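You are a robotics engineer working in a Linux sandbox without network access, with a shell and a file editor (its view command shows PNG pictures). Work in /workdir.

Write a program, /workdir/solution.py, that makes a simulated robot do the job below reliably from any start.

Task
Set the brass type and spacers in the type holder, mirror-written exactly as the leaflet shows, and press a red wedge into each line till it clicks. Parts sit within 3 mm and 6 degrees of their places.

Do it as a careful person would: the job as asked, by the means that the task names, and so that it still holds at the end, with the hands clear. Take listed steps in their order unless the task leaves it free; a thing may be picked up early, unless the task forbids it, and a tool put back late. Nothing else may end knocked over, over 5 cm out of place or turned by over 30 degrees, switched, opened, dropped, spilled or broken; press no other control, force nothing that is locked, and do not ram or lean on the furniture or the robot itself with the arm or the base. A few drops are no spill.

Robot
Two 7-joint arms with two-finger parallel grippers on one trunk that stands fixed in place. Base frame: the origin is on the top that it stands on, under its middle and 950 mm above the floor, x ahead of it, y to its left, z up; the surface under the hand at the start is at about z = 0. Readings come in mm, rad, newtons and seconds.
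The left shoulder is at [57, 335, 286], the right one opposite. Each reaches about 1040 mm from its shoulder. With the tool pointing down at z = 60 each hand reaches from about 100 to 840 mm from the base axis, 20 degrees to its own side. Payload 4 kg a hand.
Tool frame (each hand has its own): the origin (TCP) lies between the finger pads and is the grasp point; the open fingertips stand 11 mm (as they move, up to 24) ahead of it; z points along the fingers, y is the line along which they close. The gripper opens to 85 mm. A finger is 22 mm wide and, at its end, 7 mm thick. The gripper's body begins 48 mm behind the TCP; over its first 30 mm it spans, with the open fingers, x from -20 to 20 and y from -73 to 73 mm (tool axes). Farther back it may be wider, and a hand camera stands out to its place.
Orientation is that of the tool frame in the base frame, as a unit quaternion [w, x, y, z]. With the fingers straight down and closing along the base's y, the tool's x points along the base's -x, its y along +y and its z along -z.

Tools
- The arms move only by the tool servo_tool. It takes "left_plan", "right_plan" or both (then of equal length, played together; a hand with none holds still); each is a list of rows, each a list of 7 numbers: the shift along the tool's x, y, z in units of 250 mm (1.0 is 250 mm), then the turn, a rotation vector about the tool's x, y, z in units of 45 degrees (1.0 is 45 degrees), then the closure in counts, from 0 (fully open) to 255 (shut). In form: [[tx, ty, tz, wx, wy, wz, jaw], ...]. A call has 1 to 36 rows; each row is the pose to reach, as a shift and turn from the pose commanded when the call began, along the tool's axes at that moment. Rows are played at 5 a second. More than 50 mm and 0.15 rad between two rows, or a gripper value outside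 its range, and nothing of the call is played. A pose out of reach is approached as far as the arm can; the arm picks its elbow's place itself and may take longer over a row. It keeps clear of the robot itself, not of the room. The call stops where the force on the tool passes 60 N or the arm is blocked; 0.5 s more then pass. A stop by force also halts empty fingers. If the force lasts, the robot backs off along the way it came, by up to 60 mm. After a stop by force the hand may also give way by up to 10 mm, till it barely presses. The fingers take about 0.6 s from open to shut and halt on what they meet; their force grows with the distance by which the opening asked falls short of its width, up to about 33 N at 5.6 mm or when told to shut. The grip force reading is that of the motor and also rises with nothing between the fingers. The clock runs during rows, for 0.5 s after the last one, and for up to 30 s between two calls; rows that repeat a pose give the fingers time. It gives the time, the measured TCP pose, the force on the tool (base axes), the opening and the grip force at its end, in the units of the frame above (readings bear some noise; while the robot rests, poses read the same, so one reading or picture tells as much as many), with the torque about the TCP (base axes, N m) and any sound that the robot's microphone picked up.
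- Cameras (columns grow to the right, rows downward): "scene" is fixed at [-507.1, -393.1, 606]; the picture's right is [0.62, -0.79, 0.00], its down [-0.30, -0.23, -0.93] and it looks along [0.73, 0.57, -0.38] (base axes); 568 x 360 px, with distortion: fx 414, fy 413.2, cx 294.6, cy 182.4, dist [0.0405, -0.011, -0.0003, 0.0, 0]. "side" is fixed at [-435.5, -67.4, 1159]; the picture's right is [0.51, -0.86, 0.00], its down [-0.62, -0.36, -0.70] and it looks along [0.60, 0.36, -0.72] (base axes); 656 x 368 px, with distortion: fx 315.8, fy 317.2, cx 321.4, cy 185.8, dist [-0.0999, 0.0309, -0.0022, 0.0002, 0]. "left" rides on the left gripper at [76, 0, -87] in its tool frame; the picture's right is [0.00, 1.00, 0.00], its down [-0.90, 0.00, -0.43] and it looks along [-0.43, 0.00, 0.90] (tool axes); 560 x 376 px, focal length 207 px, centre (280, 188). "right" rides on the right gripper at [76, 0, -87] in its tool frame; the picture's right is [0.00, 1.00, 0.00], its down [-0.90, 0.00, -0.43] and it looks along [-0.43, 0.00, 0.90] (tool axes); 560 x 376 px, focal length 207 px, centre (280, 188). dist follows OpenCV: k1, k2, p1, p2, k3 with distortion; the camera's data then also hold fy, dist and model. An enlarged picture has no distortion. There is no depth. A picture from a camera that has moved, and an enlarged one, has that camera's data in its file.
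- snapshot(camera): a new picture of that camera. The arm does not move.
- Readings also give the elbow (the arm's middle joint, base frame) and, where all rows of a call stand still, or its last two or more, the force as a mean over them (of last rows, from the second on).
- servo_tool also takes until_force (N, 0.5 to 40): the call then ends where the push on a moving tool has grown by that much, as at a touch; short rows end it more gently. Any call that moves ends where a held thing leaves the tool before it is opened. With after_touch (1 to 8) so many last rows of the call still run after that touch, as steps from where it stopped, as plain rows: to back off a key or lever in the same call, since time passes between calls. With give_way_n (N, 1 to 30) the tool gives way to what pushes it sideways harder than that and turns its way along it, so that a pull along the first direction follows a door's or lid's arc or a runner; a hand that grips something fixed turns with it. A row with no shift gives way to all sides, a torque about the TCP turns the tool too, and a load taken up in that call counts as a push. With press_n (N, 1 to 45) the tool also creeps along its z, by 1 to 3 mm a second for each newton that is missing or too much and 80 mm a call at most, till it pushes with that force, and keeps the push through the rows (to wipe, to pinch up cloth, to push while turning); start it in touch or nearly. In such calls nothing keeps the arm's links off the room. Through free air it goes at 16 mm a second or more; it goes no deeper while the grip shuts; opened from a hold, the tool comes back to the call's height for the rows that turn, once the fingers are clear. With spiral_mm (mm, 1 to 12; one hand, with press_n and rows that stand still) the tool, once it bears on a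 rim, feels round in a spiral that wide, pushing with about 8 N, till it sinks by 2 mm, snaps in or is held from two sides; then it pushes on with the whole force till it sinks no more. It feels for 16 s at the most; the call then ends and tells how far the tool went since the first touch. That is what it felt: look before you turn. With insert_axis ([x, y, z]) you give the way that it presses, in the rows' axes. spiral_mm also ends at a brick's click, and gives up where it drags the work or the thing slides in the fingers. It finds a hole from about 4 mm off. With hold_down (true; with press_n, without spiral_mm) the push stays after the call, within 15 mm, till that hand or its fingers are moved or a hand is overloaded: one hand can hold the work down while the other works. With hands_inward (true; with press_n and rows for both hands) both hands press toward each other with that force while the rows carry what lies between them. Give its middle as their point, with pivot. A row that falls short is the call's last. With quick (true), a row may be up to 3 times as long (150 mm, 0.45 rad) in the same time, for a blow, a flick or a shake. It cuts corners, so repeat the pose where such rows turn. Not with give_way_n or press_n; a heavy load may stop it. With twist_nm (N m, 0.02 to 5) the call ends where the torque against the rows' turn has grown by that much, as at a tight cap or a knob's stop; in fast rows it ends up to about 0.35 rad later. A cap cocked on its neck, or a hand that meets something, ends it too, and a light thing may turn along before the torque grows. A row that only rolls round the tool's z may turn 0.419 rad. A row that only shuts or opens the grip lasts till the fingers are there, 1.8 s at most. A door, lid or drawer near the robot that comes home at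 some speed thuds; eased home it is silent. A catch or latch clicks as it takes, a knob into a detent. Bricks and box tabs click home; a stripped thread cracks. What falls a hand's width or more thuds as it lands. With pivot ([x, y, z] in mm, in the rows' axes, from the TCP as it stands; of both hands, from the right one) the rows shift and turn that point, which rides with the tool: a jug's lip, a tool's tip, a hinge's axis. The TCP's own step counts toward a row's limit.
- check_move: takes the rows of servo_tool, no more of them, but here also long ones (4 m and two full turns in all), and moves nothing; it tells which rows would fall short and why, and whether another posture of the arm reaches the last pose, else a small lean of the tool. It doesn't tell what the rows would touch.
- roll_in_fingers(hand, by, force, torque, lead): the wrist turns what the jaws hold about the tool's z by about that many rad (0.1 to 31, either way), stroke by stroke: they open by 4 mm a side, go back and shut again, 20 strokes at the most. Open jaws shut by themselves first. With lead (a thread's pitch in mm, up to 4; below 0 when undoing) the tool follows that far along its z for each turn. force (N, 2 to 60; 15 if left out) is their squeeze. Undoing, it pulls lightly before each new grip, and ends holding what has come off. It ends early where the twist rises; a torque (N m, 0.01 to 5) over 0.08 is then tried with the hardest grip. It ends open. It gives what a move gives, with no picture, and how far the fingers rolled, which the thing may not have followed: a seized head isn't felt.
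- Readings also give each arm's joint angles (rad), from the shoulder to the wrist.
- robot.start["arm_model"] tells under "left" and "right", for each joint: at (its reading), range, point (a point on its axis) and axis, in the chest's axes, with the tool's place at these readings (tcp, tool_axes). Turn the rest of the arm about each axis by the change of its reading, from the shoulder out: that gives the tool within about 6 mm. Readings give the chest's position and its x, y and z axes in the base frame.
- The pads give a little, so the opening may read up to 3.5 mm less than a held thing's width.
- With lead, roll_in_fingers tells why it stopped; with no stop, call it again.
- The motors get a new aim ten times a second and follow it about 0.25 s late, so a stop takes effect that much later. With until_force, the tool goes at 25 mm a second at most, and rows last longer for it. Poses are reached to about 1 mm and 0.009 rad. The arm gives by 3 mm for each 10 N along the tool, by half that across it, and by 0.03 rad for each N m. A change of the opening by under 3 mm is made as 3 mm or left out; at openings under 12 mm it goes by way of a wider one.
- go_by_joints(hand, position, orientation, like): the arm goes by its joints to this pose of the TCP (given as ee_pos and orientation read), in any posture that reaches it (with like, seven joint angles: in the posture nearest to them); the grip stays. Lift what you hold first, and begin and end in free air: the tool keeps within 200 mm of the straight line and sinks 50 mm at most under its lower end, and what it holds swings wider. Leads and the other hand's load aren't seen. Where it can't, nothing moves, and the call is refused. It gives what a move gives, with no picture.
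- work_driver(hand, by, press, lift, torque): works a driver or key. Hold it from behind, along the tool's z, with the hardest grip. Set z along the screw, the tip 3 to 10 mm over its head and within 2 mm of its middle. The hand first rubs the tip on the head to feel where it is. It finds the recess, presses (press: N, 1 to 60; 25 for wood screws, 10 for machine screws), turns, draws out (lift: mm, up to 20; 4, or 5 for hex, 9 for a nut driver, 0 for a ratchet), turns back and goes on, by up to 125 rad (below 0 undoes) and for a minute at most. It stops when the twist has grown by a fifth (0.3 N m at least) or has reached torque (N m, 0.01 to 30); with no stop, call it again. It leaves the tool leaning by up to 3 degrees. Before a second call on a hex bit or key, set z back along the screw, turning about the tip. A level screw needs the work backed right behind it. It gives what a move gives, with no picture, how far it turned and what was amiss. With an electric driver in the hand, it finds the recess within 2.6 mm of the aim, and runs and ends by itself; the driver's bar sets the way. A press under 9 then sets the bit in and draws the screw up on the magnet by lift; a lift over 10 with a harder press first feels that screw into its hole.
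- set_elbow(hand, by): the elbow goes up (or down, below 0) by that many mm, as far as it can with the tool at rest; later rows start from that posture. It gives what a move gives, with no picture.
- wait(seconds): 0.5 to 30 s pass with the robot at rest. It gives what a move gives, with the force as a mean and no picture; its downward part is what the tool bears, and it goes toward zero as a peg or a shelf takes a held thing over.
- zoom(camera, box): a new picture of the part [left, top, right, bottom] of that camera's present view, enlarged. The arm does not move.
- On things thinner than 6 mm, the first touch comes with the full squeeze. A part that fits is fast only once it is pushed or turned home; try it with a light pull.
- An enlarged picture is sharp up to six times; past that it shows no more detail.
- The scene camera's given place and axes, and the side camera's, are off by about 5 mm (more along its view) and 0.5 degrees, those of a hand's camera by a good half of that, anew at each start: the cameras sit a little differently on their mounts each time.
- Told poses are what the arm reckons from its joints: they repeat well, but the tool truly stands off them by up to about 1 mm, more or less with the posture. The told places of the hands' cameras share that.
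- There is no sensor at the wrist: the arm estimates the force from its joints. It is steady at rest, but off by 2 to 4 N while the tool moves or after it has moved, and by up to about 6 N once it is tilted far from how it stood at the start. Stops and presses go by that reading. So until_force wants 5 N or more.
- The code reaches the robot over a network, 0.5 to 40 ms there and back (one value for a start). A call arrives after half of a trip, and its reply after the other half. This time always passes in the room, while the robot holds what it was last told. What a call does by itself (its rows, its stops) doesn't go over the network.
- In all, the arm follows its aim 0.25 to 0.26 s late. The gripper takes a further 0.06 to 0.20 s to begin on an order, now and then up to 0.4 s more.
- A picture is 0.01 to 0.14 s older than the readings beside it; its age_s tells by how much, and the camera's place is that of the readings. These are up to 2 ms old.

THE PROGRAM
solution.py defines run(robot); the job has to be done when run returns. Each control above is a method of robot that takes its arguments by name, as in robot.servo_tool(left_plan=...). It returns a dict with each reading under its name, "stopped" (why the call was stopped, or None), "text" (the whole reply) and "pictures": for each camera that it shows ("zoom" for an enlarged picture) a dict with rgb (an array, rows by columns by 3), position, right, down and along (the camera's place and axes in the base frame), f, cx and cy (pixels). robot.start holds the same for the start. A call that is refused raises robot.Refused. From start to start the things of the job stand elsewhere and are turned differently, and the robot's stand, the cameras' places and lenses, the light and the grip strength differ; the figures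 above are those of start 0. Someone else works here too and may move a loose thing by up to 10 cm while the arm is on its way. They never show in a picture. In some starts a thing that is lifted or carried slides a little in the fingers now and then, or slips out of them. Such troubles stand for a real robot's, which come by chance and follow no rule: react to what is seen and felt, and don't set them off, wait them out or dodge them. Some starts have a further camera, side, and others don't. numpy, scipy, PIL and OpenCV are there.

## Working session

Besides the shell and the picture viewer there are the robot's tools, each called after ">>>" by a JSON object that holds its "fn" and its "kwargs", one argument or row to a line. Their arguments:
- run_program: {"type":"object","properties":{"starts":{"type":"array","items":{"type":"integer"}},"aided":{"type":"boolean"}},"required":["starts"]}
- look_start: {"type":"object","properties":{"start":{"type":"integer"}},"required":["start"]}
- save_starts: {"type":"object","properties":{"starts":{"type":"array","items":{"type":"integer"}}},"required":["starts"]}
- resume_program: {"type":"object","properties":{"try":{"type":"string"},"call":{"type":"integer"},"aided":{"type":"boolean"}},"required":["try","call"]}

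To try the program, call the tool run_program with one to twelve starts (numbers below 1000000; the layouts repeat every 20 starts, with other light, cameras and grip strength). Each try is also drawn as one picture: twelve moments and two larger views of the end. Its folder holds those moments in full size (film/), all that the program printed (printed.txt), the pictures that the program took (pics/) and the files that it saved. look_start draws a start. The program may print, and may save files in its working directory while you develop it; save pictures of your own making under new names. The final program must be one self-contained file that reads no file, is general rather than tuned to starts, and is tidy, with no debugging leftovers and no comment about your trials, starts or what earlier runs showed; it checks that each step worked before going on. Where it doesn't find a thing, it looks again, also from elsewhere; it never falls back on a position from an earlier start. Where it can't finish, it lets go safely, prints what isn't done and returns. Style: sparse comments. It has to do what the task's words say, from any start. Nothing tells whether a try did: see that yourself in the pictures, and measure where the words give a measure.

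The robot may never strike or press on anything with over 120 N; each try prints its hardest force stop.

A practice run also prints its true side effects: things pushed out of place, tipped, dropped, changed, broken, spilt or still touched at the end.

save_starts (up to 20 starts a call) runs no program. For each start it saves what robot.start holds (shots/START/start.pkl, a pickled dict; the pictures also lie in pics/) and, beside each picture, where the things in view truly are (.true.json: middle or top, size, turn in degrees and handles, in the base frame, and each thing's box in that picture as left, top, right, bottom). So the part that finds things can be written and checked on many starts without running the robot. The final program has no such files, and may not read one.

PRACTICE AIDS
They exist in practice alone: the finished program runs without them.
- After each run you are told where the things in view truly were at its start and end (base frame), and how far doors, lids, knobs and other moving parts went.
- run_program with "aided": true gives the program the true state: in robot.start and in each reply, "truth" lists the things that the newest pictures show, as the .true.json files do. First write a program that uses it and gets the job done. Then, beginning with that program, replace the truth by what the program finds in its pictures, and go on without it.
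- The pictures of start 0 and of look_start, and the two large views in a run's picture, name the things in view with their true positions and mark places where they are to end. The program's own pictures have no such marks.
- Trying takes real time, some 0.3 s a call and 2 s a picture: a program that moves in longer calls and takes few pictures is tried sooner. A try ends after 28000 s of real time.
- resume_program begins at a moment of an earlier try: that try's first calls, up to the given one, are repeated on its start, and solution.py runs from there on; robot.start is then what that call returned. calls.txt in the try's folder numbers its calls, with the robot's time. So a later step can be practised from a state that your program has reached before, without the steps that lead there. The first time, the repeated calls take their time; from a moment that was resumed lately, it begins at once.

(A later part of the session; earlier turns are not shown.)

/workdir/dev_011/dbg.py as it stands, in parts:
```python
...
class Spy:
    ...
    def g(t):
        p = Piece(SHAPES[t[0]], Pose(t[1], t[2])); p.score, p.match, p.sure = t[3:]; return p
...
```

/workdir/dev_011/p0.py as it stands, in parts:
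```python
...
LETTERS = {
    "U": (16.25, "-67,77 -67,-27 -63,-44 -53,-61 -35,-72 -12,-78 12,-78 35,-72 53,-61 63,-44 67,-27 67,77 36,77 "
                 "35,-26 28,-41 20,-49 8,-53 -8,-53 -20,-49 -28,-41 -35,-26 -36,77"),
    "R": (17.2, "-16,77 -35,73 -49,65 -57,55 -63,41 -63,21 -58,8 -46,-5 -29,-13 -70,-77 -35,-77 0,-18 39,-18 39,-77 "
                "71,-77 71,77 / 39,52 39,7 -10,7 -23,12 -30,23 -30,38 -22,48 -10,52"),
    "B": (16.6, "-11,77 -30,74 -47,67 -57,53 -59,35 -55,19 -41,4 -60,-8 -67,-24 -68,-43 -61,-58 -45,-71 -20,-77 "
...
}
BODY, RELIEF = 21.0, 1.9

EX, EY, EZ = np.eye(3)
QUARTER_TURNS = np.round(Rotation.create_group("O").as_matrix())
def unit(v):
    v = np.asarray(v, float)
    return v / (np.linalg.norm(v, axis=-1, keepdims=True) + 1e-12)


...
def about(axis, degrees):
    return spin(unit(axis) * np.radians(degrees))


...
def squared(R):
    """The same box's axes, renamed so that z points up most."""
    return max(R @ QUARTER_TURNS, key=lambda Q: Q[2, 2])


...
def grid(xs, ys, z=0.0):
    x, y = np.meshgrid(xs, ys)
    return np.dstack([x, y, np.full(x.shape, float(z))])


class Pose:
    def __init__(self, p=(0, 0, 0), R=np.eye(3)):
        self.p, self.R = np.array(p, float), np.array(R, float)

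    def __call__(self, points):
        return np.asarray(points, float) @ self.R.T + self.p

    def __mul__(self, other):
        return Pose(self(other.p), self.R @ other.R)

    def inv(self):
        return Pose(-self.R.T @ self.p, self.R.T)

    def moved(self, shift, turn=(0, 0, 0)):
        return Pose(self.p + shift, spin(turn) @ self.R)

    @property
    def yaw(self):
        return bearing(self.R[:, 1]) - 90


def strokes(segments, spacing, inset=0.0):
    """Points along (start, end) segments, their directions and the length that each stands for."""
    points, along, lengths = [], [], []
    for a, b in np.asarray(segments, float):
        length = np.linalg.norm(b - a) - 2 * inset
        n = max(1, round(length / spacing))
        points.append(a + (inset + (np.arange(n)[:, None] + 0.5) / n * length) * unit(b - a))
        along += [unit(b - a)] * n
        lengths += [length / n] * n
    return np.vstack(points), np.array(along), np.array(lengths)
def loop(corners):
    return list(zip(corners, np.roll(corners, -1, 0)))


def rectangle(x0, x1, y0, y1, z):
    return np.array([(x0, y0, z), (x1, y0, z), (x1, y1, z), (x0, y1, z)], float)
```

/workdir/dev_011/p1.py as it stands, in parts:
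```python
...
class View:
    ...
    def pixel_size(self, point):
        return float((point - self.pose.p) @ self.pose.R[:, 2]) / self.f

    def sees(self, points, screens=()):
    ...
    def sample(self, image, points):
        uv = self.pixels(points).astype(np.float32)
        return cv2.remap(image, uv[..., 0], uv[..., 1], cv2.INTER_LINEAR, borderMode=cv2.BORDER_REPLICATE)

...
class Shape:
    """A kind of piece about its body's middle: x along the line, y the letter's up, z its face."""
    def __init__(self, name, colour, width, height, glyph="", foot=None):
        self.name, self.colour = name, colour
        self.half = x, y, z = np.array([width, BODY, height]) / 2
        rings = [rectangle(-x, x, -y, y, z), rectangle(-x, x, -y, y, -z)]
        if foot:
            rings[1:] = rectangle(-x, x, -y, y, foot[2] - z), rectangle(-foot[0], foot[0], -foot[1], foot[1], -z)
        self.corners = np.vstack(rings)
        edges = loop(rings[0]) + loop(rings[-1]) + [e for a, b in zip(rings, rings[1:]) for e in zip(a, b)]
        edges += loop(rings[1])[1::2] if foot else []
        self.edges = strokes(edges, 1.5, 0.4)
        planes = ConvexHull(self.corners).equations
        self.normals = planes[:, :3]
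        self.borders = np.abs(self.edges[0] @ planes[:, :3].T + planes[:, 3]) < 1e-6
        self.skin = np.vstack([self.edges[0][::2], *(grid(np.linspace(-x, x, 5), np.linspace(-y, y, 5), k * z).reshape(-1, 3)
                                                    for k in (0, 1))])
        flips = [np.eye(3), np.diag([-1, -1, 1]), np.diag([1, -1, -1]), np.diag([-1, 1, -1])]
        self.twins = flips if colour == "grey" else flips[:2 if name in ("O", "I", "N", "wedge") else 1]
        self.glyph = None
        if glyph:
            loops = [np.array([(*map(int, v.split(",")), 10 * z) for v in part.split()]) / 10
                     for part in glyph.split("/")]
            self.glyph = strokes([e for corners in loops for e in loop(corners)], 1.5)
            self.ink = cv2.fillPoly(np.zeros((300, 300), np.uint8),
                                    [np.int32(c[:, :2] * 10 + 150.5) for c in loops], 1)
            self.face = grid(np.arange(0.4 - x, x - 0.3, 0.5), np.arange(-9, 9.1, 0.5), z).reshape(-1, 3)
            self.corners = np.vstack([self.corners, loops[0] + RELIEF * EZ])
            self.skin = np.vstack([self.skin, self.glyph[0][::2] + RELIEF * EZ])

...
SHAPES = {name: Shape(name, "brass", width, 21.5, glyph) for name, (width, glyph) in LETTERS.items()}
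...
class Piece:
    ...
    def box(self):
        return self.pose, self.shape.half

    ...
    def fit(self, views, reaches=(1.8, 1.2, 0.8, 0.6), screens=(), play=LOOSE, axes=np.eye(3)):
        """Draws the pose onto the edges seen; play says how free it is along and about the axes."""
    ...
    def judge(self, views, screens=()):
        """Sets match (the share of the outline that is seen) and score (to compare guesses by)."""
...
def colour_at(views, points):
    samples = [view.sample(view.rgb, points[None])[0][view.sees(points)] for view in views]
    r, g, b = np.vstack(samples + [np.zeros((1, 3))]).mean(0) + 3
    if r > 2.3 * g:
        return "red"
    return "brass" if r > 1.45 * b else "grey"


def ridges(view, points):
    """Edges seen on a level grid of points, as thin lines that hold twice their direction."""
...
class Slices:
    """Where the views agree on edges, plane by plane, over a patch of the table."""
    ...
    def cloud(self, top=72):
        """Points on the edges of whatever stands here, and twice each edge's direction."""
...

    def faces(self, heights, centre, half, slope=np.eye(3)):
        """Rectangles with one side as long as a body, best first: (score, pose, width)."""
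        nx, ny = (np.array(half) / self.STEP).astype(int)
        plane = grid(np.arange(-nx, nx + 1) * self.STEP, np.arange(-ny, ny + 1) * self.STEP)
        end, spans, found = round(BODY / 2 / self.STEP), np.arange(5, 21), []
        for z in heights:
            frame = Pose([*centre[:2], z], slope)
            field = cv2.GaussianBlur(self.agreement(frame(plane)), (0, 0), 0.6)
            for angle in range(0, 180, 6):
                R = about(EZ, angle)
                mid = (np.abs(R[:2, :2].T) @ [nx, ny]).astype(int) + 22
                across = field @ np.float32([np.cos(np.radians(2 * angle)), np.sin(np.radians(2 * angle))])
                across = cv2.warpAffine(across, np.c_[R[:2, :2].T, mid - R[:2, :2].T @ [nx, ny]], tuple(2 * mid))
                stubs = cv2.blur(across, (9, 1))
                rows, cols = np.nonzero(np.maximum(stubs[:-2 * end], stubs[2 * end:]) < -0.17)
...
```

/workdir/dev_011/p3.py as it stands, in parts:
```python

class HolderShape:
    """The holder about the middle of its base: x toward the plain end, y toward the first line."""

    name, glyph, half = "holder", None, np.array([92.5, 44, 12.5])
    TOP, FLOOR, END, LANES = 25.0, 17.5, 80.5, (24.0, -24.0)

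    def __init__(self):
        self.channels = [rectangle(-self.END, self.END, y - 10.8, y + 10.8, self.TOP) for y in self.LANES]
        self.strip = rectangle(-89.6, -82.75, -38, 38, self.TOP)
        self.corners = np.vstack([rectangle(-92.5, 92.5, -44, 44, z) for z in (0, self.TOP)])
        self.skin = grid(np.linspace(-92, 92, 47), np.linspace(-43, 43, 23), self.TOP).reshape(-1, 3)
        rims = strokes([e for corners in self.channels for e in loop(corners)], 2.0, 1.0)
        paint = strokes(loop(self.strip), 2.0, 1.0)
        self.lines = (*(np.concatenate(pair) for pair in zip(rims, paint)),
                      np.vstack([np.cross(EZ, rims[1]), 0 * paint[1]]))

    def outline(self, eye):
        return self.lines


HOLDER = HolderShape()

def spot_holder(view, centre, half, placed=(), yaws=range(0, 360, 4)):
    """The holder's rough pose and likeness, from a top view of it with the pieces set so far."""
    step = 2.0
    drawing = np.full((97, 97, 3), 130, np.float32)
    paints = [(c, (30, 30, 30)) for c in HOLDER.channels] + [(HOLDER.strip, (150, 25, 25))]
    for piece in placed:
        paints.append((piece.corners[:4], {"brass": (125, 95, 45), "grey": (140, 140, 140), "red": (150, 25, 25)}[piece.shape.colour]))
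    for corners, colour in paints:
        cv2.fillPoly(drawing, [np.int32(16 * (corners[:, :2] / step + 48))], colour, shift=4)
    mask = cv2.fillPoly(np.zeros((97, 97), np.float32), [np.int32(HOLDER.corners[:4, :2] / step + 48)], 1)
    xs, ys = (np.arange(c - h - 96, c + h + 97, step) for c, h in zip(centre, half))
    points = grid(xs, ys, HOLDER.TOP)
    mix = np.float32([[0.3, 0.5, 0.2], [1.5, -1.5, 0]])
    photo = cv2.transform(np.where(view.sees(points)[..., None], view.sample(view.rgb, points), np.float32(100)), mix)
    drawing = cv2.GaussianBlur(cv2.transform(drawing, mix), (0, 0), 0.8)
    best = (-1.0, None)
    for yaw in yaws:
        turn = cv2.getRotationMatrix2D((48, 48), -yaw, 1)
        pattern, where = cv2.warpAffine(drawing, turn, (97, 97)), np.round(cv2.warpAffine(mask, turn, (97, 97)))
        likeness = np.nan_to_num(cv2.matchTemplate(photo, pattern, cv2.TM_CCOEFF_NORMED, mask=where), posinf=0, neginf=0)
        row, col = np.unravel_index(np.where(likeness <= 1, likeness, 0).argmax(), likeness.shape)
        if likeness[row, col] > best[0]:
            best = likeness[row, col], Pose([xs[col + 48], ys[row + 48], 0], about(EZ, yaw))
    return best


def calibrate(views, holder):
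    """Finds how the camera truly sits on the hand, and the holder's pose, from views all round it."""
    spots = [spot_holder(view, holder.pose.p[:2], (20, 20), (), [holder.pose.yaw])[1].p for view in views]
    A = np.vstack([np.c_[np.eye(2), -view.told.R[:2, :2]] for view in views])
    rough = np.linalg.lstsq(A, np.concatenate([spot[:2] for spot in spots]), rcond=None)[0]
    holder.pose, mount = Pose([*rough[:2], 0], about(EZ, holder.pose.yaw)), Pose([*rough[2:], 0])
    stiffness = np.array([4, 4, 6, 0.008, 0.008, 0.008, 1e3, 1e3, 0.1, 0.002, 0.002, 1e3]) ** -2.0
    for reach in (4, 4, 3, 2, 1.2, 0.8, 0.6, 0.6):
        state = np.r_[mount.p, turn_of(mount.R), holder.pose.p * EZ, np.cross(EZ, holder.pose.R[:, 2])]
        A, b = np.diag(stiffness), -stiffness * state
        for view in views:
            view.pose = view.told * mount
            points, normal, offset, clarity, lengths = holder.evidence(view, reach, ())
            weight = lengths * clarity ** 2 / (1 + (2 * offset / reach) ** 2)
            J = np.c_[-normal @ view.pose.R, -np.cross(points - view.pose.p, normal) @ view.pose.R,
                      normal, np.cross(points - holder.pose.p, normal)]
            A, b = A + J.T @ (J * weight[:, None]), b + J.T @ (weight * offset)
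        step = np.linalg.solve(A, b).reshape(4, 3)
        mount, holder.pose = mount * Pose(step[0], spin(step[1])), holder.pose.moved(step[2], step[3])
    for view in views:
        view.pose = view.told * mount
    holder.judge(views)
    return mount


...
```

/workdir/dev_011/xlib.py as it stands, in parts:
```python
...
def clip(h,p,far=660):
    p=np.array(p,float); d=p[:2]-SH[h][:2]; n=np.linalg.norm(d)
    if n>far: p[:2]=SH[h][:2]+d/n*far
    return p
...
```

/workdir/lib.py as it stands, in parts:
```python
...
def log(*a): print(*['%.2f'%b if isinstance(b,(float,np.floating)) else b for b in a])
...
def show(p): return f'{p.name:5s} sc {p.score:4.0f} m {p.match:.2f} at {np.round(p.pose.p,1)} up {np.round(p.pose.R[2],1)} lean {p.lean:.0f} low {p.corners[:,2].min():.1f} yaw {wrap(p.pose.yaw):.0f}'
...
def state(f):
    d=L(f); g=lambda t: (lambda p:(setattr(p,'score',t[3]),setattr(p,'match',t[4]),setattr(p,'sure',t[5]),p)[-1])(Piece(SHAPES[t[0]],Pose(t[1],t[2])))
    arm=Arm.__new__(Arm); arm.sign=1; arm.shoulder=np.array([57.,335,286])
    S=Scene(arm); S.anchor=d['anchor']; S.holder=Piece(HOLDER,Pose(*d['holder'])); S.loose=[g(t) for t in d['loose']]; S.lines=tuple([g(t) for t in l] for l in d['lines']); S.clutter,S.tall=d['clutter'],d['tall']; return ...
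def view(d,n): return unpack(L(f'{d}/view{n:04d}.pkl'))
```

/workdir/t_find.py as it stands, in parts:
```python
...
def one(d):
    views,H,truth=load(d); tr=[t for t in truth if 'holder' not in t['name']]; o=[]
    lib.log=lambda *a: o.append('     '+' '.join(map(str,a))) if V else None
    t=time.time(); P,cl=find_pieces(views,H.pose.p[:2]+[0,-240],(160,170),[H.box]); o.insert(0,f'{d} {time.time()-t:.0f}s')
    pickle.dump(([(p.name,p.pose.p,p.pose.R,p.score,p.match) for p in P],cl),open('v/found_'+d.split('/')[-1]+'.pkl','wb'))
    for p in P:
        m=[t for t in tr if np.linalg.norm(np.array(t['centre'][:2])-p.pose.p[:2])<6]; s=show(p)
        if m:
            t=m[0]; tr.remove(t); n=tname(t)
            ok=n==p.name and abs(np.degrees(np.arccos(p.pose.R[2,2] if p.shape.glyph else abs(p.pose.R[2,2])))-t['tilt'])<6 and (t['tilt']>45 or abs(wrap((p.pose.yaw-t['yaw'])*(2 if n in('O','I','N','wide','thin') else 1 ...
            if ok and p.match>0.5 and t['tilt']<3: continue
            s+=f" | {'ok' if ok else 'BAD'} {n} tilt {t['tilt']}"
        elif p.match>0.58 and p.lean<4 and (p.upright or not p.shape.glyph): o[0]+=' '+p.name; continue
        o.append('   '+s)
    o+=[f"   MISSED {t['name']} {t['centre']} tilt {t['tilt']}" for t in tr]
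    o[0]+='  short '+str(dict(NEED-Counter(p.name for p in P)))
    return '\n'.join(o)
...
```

View /workdir/v/a.png

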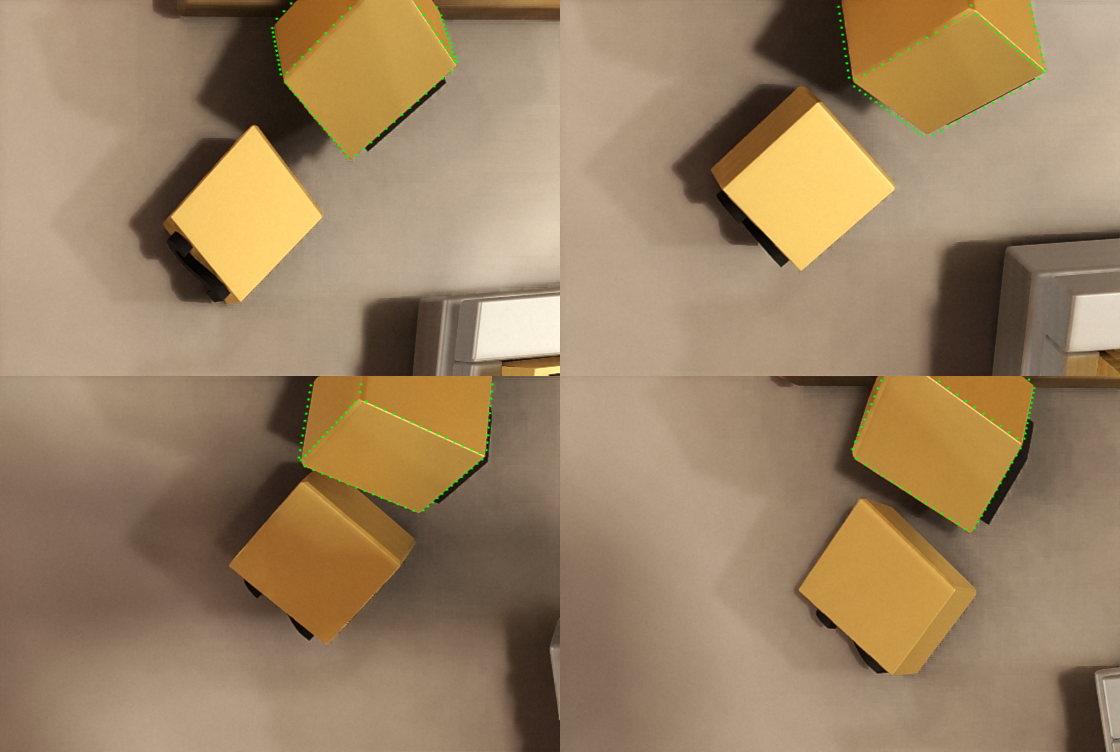

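```bash
cd /workdir; cat > dev/p2.py <<'E'


PATCH = grid(np.arange(-15, 16) * 0.7, np.arange(-15, 16) * 0.7)


def letter_patterns():
    keys, golds, faces = [], [], []
    for name in LETTERS:
        shape = SHAPES[name]
        ink = cv2.GaussianBlur(shape.ink.astype(np.float32), (0, 0), 5)
        for angle in range(0, 360, 10):
            spots = (PATCH @ about(EZ, angle)).reshape(-1, 3)
            face = (np.abs(spots[:, 0]) < shape.half[0] - 0.3) & (np.abs(spots[:, 1]) < 9.8)
            col, row = np.clip(spots[:, :2] * 10 + 150.5, 0, 299).astype(int).T
            keys.append((shape, angle))
            golds.append(unit(face * (ink[row, col][face].mean() - ink[row, col])))
            faces.append(face)
    return keys, np.float32(golds).T, np.float32(faces).T


PATTERNS = letter_patterns()


def read_letters(views, frame):
    """The likeliest letters whose raised faces lie in the frame's plane, near its origin."""
    keys, golds, faces = PATTERNS
    steps = np.arange(-21, 22) * 0.7
    points = frame(grid(steps, steps))
    patches = [view.sample(view.rgb, points) @ np.float32([1, 0, -0.8])
               for view in views if view.sees(points[6::30, 6::30]).all()]
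    if not patches:
        return []
    patch = np.mean([p / (p.std() + 5) for p in patches], 0)
    windows = np.lib.stride_tricks.sliding_window_view(patch, PATCH.shape[:2]).reshape(169, -1)
    spread = np.sqrt(np.maximum(windows ** 2 @ faces - (windows @ faces) ** 2 / faces.sum(0), 1))
    likeness = windows @ golds / spread
    guesses, best = [], likeness.max(0)
    for k in np.argsort(-best)[:12]:
        (shape, angle), at = keys[k], likeness[:, k].argmax()
        if best[k] > max(0.62, best.max() - 0.08) and all(g.shape is not shape for g in guesses):
            middle = [0.7 * (at % 13 - 6), 0.7 * (at // 13 - 6), -RELIEF - shape.half[2]]
            guesses.append(Piece(shape, frame * Pose(middle, about(EZ, angle))))
    return guesses[:2]


def postures(colour):
    """Each way in which a piece of this colour can stand square to a frame, and its half sizes."""
    for shape in SHAPES.values():
        seen = set()
        for R in QUARTER_TURNS if shape.colour == colour else ():
            key = R.tobytes() if shape.glyph else frozenset(map(tuple, np.round(shape.corners @ R.T, 2)))
            if key not in seen:
                seen.add(key)
                yield shape, R, np.abs(R) @ shape.half


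POSTURES = {colour: list(postures(colour)) for colour in ("brass", "grey", "red")}


def off_support(spot, screens):
    """How far a height is from the table, the tray's floor or the top of a box near that spot."""
    tops = [pose.p[2] + half[2] for pose, half in screens if (np.abs(pose.inv()(spot)) < half + 10)[:2].all()]
    return min(abs(spot[2] - z) for z in (0, TRAY_FLOOR, *tops))


def merit(piece, screens=()):
    habit = 6 * (piece.shape.colour == "grey" and abs(piece.pose.R[2, 2]) > 0.72)
    afloat = off_support(np.r_[piece.pose.p[:2], piece.bottom], screens)
    return piece.score + habit - 8 * max(0.0, afloat - 0.8)


def blocks_under(frame, width, colour, screens):
    """Pieces that could have this blank rectangle as their top."""
    afloat = {}

    def misfit(half):
        if half[2] not in afloat:
            afloat[half[2]] = off_support(frame.p - 2 * half[2] * EZ, screens)
        return abs(2 * half[0] - width) + abs(2 * half[1] - BODY) + 0.7 * afloat[half[2]]

    ranked = sorted((p for p in POSTURES[colour] if not p[0].glyph or p[1][2, 2] < 1), key=lambda p: misfit(p[2]))
    count, limit = {"red": (12, 9), "brass": (1, 6), "grey": (2, 6)}[colour]
    return [Piece(shape, frame * Pose(-half[2] * EZ, R)) for shape, R, half in ranked[:count] if misfit(half) < limit]


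def identify(piece, views, screens=()):
    """The best of the pieces and postures that fill about the same box."""
    R = squared(piece.pose.R)
    own = np.abs(R.T @ piece.pose.R) @ piece.shape.half
    top = Pose(piece.pose.p + R[:, 2] * own[2], R)
    rivals = [Piece(shape, top * Pose(-half[2] * EZ, Q)).judge(views, screens)
              for shape, Q, half in POSTURES[piece.shape.colour]
              if (np.abs(half - own) < [0.8, 0.8, 1.1]).all() and not (piece.standing and piece.shape.glyph and Q[2, 2] < 1)]
    rivals.sort(key=lambda rival: -merit(rival, screens))
    rivals = [rival.fit(views, (1.0, 0.6, 0.5), screens) for rival in rivals[:6]]
    best = max([piece] * (piece.name in SHAPES) + rivals, key=lambda rival: merit(rival, screens))
    best.pose.R, best.views = max(best.pose.R @ best.shape.twins, key=lambda R: R[2, 2]), views
    return best


def overlap(a, b):
    """How deep two boxes reach into each other; below zero, about the gap between them."""
    (A, ha), (B, hb) = a, b
    axes = np.vstack([A.R.T, B.R.T, np.cross(A.R.T[:, None], B.R.T[None]).reshape(9, 3)])
    axes = unit(axes[np.linalg.norm(axes, axis=1) > 0.05])
    return (np.abs(axes @ A.R) @ ha + np.abs(axes @ B.R) @ hb - np.abs(axes @ (A.p - B.p))).min()


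def best_of(guesses, views, screens):
    free = (g for g in guesses if all(overlap(g.box, box) < 2 for box in screens))
    piece = max(free, key=lambda g: merit(g, screens), default=None)
    if piece and piece.match > 0.38 and min(piece.score, merit(piece, screens)) > 8:
        return identify(piece, views, screens)


def piece_under(views, frame, width, screens):
    views = [view for view in views if view.sees(frame.p)]
    colour = colour_at(views, frame(grid([-2, 0, 2], [-6, -3, 0, 3, 6]).reshape(-1, 3)))
    guesses = read_letters(views, frame * Pose(0.5 * RELIEF * EZ)) + blocks_under(frame, width, colour, screens)
    return best_of([g.fit(views, (2.0, 1.2, 0.8), screens) for g in guesses], views, screens)


def box_turns():
    """Orientations that cover every way in which a box can lie."""
    turns = []
    for lean in np.linspace(0, 90, 8):
        span = 180 if lean == 90 else 360
        for way in np.linspace(0, span, max(1, round(span * np.sin(np.radians(lean)) / 13)), endpoint=False):
            turns += [about(about(EZ, way) @ EX, lean) @ about(EZ, yaw) for yaw in np.arange(14) * 180 / 14]
    return np.array(turns)


TURNS = box_turns()
BLANKS = {"brass": [Shape("blank", "brass", width, 21.5) for width in (9, 14, 18)],
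          "grey": [SHAPES["wide"], SHAPES["thin"]], "red": [Shape("blank", "red", 12, 21.3)]}


def hunt(views, shape, spot, known):
    """Likely poses of a box of the shape's size that lies any way near the spot."""
    step, bins, reach, radius = 1.25, 12, 20, 17
    rank = np.arange(-reach - radius, reach + radius + 0.1, 0.5) * step
    near = np.arange(-15, 15.1, 1.5)
    places = np.vstack([grid(spot[0] + near, spot[1] + near, z).reshape(-1, 3) for z in spot[2] + near[2:-2] if z > 3])
    corners = shape.half * [[x, y, z] for x in (-1, 1) for y in (-1, 1) for z in (-1, 1)]
    points, along, lengths = strokes([(a, b) for a in corners for b in corners if (a < b).sum() == (a != b).sum() == 1], 5)
    sides = np.sign(points) * (np.abs(points) > shape.half - 1e-6)
    total = np.zeros((len(TURNS), len(places)), np.float32)
    for view in views:
        depth, axis = np.linalg.norm(spot - view.pose.p), unit(spot - view.pose.p)
        right = unit(np.cross(view.pose.R[:, 1], axis))
        frame = Pose(spot, np.c_[right, np.cross(axis, right), axis])

        def cells(local, limit, size=step):
            spots = np.round(local[..., :2] * depth / (depth + local[..., 2:]) / size).astype(int)
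            return np.moveaxis(spots.clip(-limit, limit) + limit, -1, 0)[::-1]

        field, explained = ridges(view, frame(grid(rank, rank)))[..., :2], np.zeros((len(rank),) * 2, np.uint8)
        for piece in known:
            edges = piece.pose(piece.shape.outline(piece.pose.inv()(view.pose.p))[0])
            explained[tuple(cells(frame.inv()(edges), len(rank) // 2, step / 2))] = 1
        field *= 1 - cv2.dilate(explained, np.ones((3, 3)))[..., None]
        maps = [np.clip(-field @ np.float32([np.cos(a), np.sin(a)]), 0, 0.8) for a in np.arange(bins) * 2 * np.pi / bins]
        maps = np.array([cv2.GaussianBlur(cv2.dilate(m, np.ones((3, 3))), (0, 0), 1.5)[::2, ::2] for m in maps])
        windows = np.lib.stride_tricks.sliding_window_view(maps - 0.5 * maps.mean(0), (2 * reach + 1,) * 2, (1, 2))
        R = TURNS.transpose(0, 2, 1) @ frame.R
        (row, col), way = cells(points @ R, radius), along @ R
        kind = np.round(np.arctan2(way[..., 1], way[..., 0]) * bins / np.pi).astype(int) % bins
        weight = np.float32((sides * R[:, None, :, 2] < -0.05).any(2) * lengths * np.linalg.norm(way[..., :2], axis=2))
        score = sum(windows[kind[:, i], row[:, i], col[:, i]] * weight[:, i, None, None] for i in range(len(points)))
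        row, col = cells(frame.inv()(places), reach)
        total += score[:, row, col] / weight.sum(1, keepdims=True)
    found = []
    for k in np.argsort(-total.max(1))[:200]:
        pose = Pose(places[total[k].argmax()], TURNS[k])
        if len(found) < 8 and all(np.linalg.norm(pose.p - other.p) > 4 or np.abs(np.diag(pose.R.T @ other.R)).min() < 0.96
                                  for other in found):
            found.append(pose)
    return found


def tumbled_piece(views, spot, known, screens):
    """A piece that lies near the spot at any slant."""
    views = [view for view in views if view.sees(spot)]
    views = sorted(views, key=lambda view: view.pixel_size(spot))[:5]
    colour = colour_at(views, spot + grid([-3, 0, 3], [-3, 0, 3]).reshape(-1, 3))
    blocks = [Piece(blank, pose).fit(views, (2.5, 1.8, 1.2, 0.8), screens) for blank in BLANKS[colour] * bool(views)
              for pose in hunt(views, blank, spot, known)]
    guesses = []
    for block in sorted(blocks, key=lambda block: -merit(block, screens))[:2]:
        colour = colour_at(views, block.pose(grid([-2, 0, 2], [-3, 0, 3]).reshape(-1, 3)))
        if colour == "red":
            poses = [(shape, block.pose * Pose(R=Q)) for shape, Q, _ in POSTURES[colour]]
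        elif colour == "brass":
            poses = [(Shape("blank", colour, width, 21.5), block.pose) for width in (8.8, 13, 14.5, 16, 17.5, 19)]
        else:
            poses = [(shape, block.pose) for shape in BLANKS[colour]]
        guesses += [Piece(shape, pose).fit(views, (2.0, 1.2, 0.8, 0.6), screens) for shape, pose in poses]
    return best_of(guesses, views, screens)


def apart(pieces, screens=()):
    kept = []
    for piece in sorted(pieces, key=lambda piece: -merit(piece, screens) - 10 * piece.sure):
        if all(overlap(piece.box, other.box) < 2 for other in kept):
            kept.append(piece)
    return kept


def outside(points, boxes, margin):
    keep = np.ones(len(points), bool)
    for pose, half in boxes:
        keep &= (np.abs(pose.inv()(points)) > half + margin).any(1)
    return keep


def corners_in(points, ways):
    """For each edge point, how much edge crosses its direction nearby."""
    pairs = cKDTree(points * [1, 1, 1.3]).query_pairs(9, output_type="ndarray")
    across = np.sum(ways[pairs[:, 0]] * ways[pairs[:, 1]], 1) < -0.5
    return np.bincount(pairs[across].ravel(), minlength=len(points))


def find_pieces(views, centre, half, fixed=(), known=(), hints=()):
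    """The pieces that the views show on a patch of the table, and edge points of other things."""
    screens = [box for thing in fixed for box in thing.boxes]
    raised = any(np.abs(thing.pose(thing.shape.skin)[:, :2] - centre).__lt__(half).all(1).any() for thing in fixed)
    slices, found = Slices(views, centre, half), list(known)
    for _, frame, width in slices.faces(np.arange(7.5, 66 if raised else 37, 1.5)):
        fresh = all(not p.clear or np.linalg.norm(p.pose.p[:2] - frame.p[:2]) > 11 for p in found)
        if fresh and outside(frame.p[None], screens, 3)[0] and off_support(frame.p - 17 * EZ, screens) < 12:
            found += filter(None, [piece_under(views, frame, width, screens)])
    found = apart(found, screens)
    points, ways = slices.cloud()
    clear = [piece for piece in found if piece.clear]
    solid = [(p.pose, p.shape.half + [0, 0, 20 * p.upright]) for p in clear]
    left = outside(points, [*solid, *screens], 3.5) & (points[:, 2] > 15)
    left &= (points[:, 2] < 38) | ~outside(points, screens, [10, 10, 30])
    spots, weights, hints = points[left], corners_in(points[left], ways[left]), list(hints)
    while len(spots) and weights.max() > 7:
        near = np.linalg.norm(spots[:, :2] - spots[weights.argmax(), :2], axis=1) < 24
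        hints.append(np.average(spots[near], 0, weights[near] + 1) - 6 * EZ)
        spots, weights = spots[~near], weights[~near]
    for spot in hints:
        if all(not p.clear or np.linalg.norm(p.pose.p[:2] - spot[:2]) > 9 for p in found):
            found += filter(None, [tumbled_piece(views, spot, [*clear, *fixed], screens)])
            log('    hunted', np.round(spot), found and show(found[-1]))
    return apart(found, screens), (points, ways)
E
python - <<'E'
import re
s=open('/workdir/dev/p2.py').read()
s=s.replace("any(np.abs(thing.pose(thing.shape.skin)[:, :2] - centre).__lt__(half).all(1).any() for thing in fixed)","any((np.abs(thing.pose(thing.shape.skin)[:, :2] - centre) < half).all(1).any() for thing in fixed)")
open('/workdir/dev/p2.py','w').write(s)
s=open('/workdir/dev/p0.py').read()
s=s.replace("BODY, RELIEF = 21.0, 1.9","BODY, RELIEF, TRAY_FLOOR = 21.0, 1.9, 9.0")
open('/workdir/dev/p0.py','w').write(s)
s=open('/workdir/dev/p1.py').read()
s=s.replace('''    @property
    def upright(self):''','''    @property
    def boxes(self):
        return [(self.pose * pose, half) for pose, half in self.shape.boxes]

    @property
    def bottom(self):
        return self.corners[:, 2].min()

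    @property
    def clear(self):
        return self.match > 0.58 or self.score > 80

    @property
    def upright(self):''')
s=s.replace('''        rings = [rectangle(-x, x, -y, y, z), rectangle(-x, x, -y, y, -z)]
''','''        self.boxes = [(Pose(), self.half)]
        rings = [rectangle(-x, x, -y, y, z), rectangle(-x, x, -y, y, -z)]
''')
s=s.replace('''    def faces(self, heights, centre, half, slope=np.eye(3)):
        """Rectangles with one side as long as a body, best first: (score, pose, width)."""
        nx, ny = (np.array(half) / self.STEP).astype(int)''','''    def faces(self, heights):
        """Level rectangles with one side as long as a body, best first: (score, pose, width)."""
        nx, ny = (self.half / self.STEP).astype(int)''')
s=s.replace("frame = Pose([*centre[:2], z], slope)","frame = Pose([*self.centre, z])")
open('/workdir/dev/p1.py','w').write(s)
s=open('/workdir/dev/p3.py').read()
a=s.index('class HolderShape'); b=s.index('def spot_holder')
s=s[:a]+'''class Holder:
    """The holder and the pieces set in it, about its base's middle: x toward the plain end, y toward the first line."""

    name, glyph, half = "holder", None, np.array([92.5, 44, 12.5])
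    TOP, FLOOR, END, LANES, LANE = 25.0, 17.5, 80.5, (24.0, -24.0), 10.8

    def __init__(self):
        self.lines = [], []
        self.channels = [rectangle(-self.END, self.END, y - self.LANE, y + self.LANE, self.TOP) for y in self.LANES]
        self.strip = rectangle(-89.6, -82.75, -38, 38, self.TOP)
        self.corners = np.vstack([rectangle(-92.5, 92.5, -44, 44, z) for z in (0, self.TOP)])
        rims = strokes([e for corners in self.channels for e in loop(corners)], 2.0, 1.0)
        paint = strokes(loop(self.strip), 2.0, 1.0)
        self.marks = (*(np.concatenate(pair) for pair in zip(rims, paint)), np.vstack([np.cross(EZ, rims[1]), 0 * paint[1]]))
        walls = [(0, 0, 92.5, 13.2), (0, 39.4, 92.5, 4.6), (0, -39.4, 92.5, 4.6), (86.5, 0, 6, 44), (-86.5, 0, 6, 44)]
        self.frame = [(Pose([x, y, self.TOP / 2]), np.array([a, b, self.TOP / 2])) for x, y, a, b in walls]
        self.frame.append((Pose([0, 0, self.FLOOR / 2]), np.array([92.5, 44, self.FLOOR / 2])))

    @property
    def pieces(self):
        return [*self.lines[0], *self.lines[1]]

    @property
    def boxes(self):
        return self.frame + [piece.box for piece in self.pieces]

    @property
    def skin(self):
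        top = grid(np.linspace(-92, 92, 47), np.linspace(-43, 43, 23), self.TOP).reshape(-1, 3)
        return np.vstack([top] + [piece.pose(piece.shape.skin) for piece in self.pieces])

    def filled_to(self, line):
        return min((piece.pose.p[0] - piece.shape.half[0] for piece in self.lines[line]), default=99)

    def outline(self, eye):
        points, bare = self.marks[0], np.ones(len(self.marks[0]), bool)
        for line, y in enumerate(self.LANES):
            end = self.filled_to(line) - 4
            bare &= (np.abs(points[:, 1] - y) > 12) | (points[:, 0] < max(end, -82))
        parts = [[part[bare] for part in self.marks]]
        for piece in self.pieces:
            points, along, lengths, dark = piece.shape.outline(eye - piece.pose.p)
            top = points[:, 2] > piece.shape.half[2] - 0.1
            parts.append([points[top] + piece.pose.p, along[top], 0.25 * lengths[top], dark[top]])
        return [np.concatenate(part) for part in zip(*parts)]

    def slot(self, shape, line):
        """Where the line's next piece goes."""
        start = min(self.END, self.filled_to(line))
        x = (start - self.END) / 2 if shape.name == "wedge" else start - shape.half[0]
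        return Pose([x, self.LANES[line], self.FLOOR + shape.half[2]])

    def slack(self, line):
        """By how much the line could be pushed together."""
        return max(0.0, self.END - sum(2 * piece.shape.half[0] for piece in self.lines[line]) - self.filled_to(line))

    def add(self, shape, line, x):
        """Notes a piece as set at x, and those before it as pushed along by it."""
        pieces = self.lines[line]
        pieces.append(Piece(shape, Pose([x, self.LANES[line], self.FLOOR + shape.half[2]])))
        widths = np.array([2 * piece.shape.half[0] for piece in pieces])
        packed = self.END - np.cumsum(widths) + widths / 2
        gaps = np.clip(packed - [piece.pose.p[0] for piece in pieces], 0, None)
        for piece, x in zip(pieces, packed - np.minimum.accumulate(gaps[::-1])[::-1]):
            piece.pose.p[0] = x


'''+s[b:]
s=s.replace("def spot_holder(view, centre, half, placed=(), yaws=range(0, 360, 4)):","def spot_holder(holder, view, centre, half, yaws=range(0, 360, 4)):")
s=s.replace("paints = [(c, (30, 30, 30)) for c in HOLDER.channels] + [(HOLDER.strip, (150, 25, 25))]\n    for piece in placed:","paints = [(c, (30, 30, 30)) for c in holder.channels] + [(holder.strip, (150, 25, 25))]\n    for piece in holder.pieces:")
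s=s.replace("HOLDER.corners[:4, :2]","holder.corners[:4, :2]").replace("grid(xs, ys, HOLDER.TOP)","grid(xs, ys, holder.TOP)")
s=s.replace("spot_holder(view, holder.pose.p[:2], (20, 20), (), [holder.pose.yaw])","spot_holder(holder.shape, view, holder.pose.p[:2], (20, 20), [holder.pose.yaw])")
open('/workdir/dev/p3.py','w').write(s)
s=open('/workdir/t_find.py').read()
s=s.replace('HOLDER','Holder()').replace("[H.box])","[H])")
open('/workdir/t_find.py','w').write(s)
s=open('/workdir/lib.py').read()
s=s.replace("S.holder=Piece(HOLDER,Pose(*d['holder'])); S.loose=[g(t) for t in d['loose']]; S.lines=tuple([g(t) for t in l] for l in d['lines'])","S.holder=Piece(Holder(),Pose(*d['holder'])); S.loose=[g(t) for t in d['loose']]; S.holder.shape.lines=tuple([g(t) for t in l] for l in d['lines'])")
open('/workdir/lib.py','w').write(s)
E
time python t_find.py runs/007_start14 runs/005_start15 2>&1 | cut -c1-170
```

```text
runs/007_start14 103s E L 2  short {'wide': 1}
         hunted [223. -39.  13.] wedge sc   71 m 0.73 at [220.2 -37.4  10.8] up [-0.8 -0.  -0.6] lean 34 low -1.1 yaw 175
         hunted [167.  85.  11.] T     sc   14 m 0.41 at [154.6  80.3   8.7] up [-1.  0. -0.] lean 3 low 0.9 yaw 90
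         hunted [207.  90.  19.] O     sc  160 m 0.71 at [212.3  91.6  14.5] up [ 0.  -0.5  0.9] lean 28 low 0.1 yaw 98
         hunted [255.   0.  24.] wedge sc   23 m 0.47 at [255.3  -1.1  20.5] up [-0. -0.  1.] lean 0 low 9.8 yaw -91
         hunted [ 177. -153.   10.] wedge sc   23 m 0.47 at [255.3  -1.1  20.5] up [-0. -0.  1.] lean 0 low 9.8 yaw -91
         hunted [168. 125.  11.] wedge sc   23 m 0.47 at [255.3  -1.1  20.5] up [-0. -0.  1.] lean 0 low 9.8 yaw -91
         hunted [291. 112.  18.] wedge sc   23 m 0.47 at [255.3  -1.1  20.5] up [-0. -0.  1.] lean 0 low 9.8 yaw -91
         hunted [147.  73.  10.] T     sc   13 m 0.41 at [154.4  80.4   8.5] up [-1.  0. -0.] lean 3 low 0.5 yaw 90
         hunted [ 163. -123.   10.] T     sc   13 m 0.41 at [154.4  80.4   8.5] up [-1.  0. -0.] lean 3 low 0.5 yaw 90
         hunted [343. 118.  14.] thin  sc   25 m 0.48 at [342.5 122.4  10.7] up [-0.1  0.   1. ] lean 3 low 0.5 yaw -117
         hunted [310. 122.  20.] thin  sc   25 m 0.48 at [342.5 122.4  10.7] up [-0.1  0.   1. ] lean 3 low 0.5 yaw -117
         hunted [165. -27.  11.] S     sc   18 m 0.43 at [154.2 -19.1   7.8] up [ 1. -0.  0.] lean 2 low -0.5 yaw -89
         hunted [ 146. -144.   13.] S     sc   18 m 0.43 at [154.2 -19.1   7.8] up [ 1. -0.  0.] lean 2 low -0.5 yaw -89
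         hunted [185. -97.  14.] S     sc   18 m 0.43 at [154.2 -19.1   7.8] up [ 1. -0.  0.] lean 2 low -0.5 yaw -89
         hunted [146. -22.  10.] S     sc   18 m 0.43 at [154.2 -19.1   7.8] up [ 1. -0.  0.] lean 2 low -0.5 yaw -89
         hunted [ 156. -168.   11.] S     sc   18 m 0.43 at [154.2 -19.1   7.8] up [ 1. -0.  0.] lean 2 low -0.5 yaw -89
         hunted [150.  27.  10.] T     sc    9 m 0.41 at [161.   18.    8.8] up [1.  0.  0.1] lean 5 low 0.6 yaw 92
         hunted [150. -91.  14.] T     sc    9 m 0.41 at [161.   18.    8.8] up [1.  0.  0.1] lean 5 low 0.6 yaw 92
         hunted [166.  -1.  11.] T     sc    9 m 0.41 at [161.   18.    8.8] up [1.  0.  0.1] lean 5 low 0.6 yaw 92
         hunted [374.  23.  19.] T     sc    9 m 0.41 at [161.   18.    8.8] up [1.  0.  0.1] lean 5 low 0.6 yaw 92
         hunted [ 381. -136.   16.] O     sc   14 m 0.38 at [ 389.4 -127.5   16.4] up [ 0.6 -0.2 -0.8] lean 41 low 0.8 yaw 4
   O     sc  160 m 0.71 at [212.3  91.6  14.5] up [ 0.  -0.5  0.9] lean 28 low 0.1 yaw 98 | ok O tilt 28
   wedge sc   71 m 0.73 at [220.2 -37.4  10.8] up [-0.8 -0.  -0.6] lean 34 low -1.1 yaw 175
   wedge sc   28 m 0.53 at [255.4  -1.1  20. ] up [0. 0. 1.] lean 1 low 9.2 yaw -90
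   S     sc   18 m 0.43 at [154.2 -19.1   7.8] up [ 1. -0.  0.] lean 2 low -0.5 yaw -89
   T     sc   13 m 0.41 at [154.4  80.4   8.5] up [-1.  0. -0.] lean 3 low 0.5 yaw 90
   T     sc    9 m 0.41 at [161.   18.    8.8] up [1.  0.  0.1] lean 5 low 0.6 yaw 92
runs/005_start15 46s 2 wide wedge wedge  short {}
         hunted [221. -44.  12.] thin  sc   24 m 0.49 at [356.1  45.3  18.6] up [ 0. -0.  1.] lean 2 low 8.3 yaw 118
         hunted [263.  14.  19.] S     sc  120 m 0.61 at [263.9  13.2  14.2] up [ 0.  -0.5  0.9] lean 27 low -0.3 yaw 73
         hunted [ 345. -156.   23.] wide  sc   39 m 0.54 at [ 351.7 -163.6   19.1] up [ 0. -0.  1.] lean 0 low 9.0 yaw -90
         hunted [351.  42.  21.] thin  sc   28 m 0.51 at [356.2  45.8  17.8] up [ 0. -0.  1.] lean 1 low 7.6 yaw 118
         hunted [ 352. -176.   22.] wide  sc   33 m 0.52 at [ 351.3 -163.6   19.4] up [-0.  0.  1.] lean 3 low 8.7 yaw 90
         hunted [223. -73.  13.] wide  sc   33 m 0.52 at [ 351.3 -163.6   19.4] up [-0.  0.  1.] lean 3 low 8.7 yaw 90
         hunted [325. -19.  20.] wide  sc   33 m 0.52 at [ 351.3 -163.6   19.4] up [-0.  0.  1.] lean 3 low 8.7 yaw 90
         hunted [389. 110.  33.] thin  sc    9 m 0.39 at [400.7 105.2  28. ] up [-0.2  0.1  1. ] lean 15 low 16.0 yaw 1
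   S     sc  120 m 0.61 at [263.9  13.2  14.2] up [ 0.  -0.5  0.9] lean 27 low -0.3 yaw 73 | ok S tilt 28
   E     sc  118 m 0.57 at [445.8 -44.3  20.4] up [0. 0. 1.] lean 1 low 9.5 yaw -91
   L     sc  109 m 0.52 at [ 445.2 -124.1   20.8] up [ 0. -0.  1.] lean 1 low 9.9 yaw -89
   T     sc   54 m 0.61 at [250.4 -55.6  11.5] up [-0. -1. -0.] lean 2 low 0.7 yaw -118 | ok T tilt 90
   thin  sc   24 m 0.49 at [356.1  45.3  18.6] up [ 0. -0.  1.] lean 2 low 8.3 yaw 118 | ok thin tilt 0
   thin  sc    9 m 0.39 at [400.7 105.2  28. ] up [-0.2  0.1  1. ] lean 15 low 16.0 yaw 1
real	1m43.353s
user	2m6.584s
sys	0m21.668s
```

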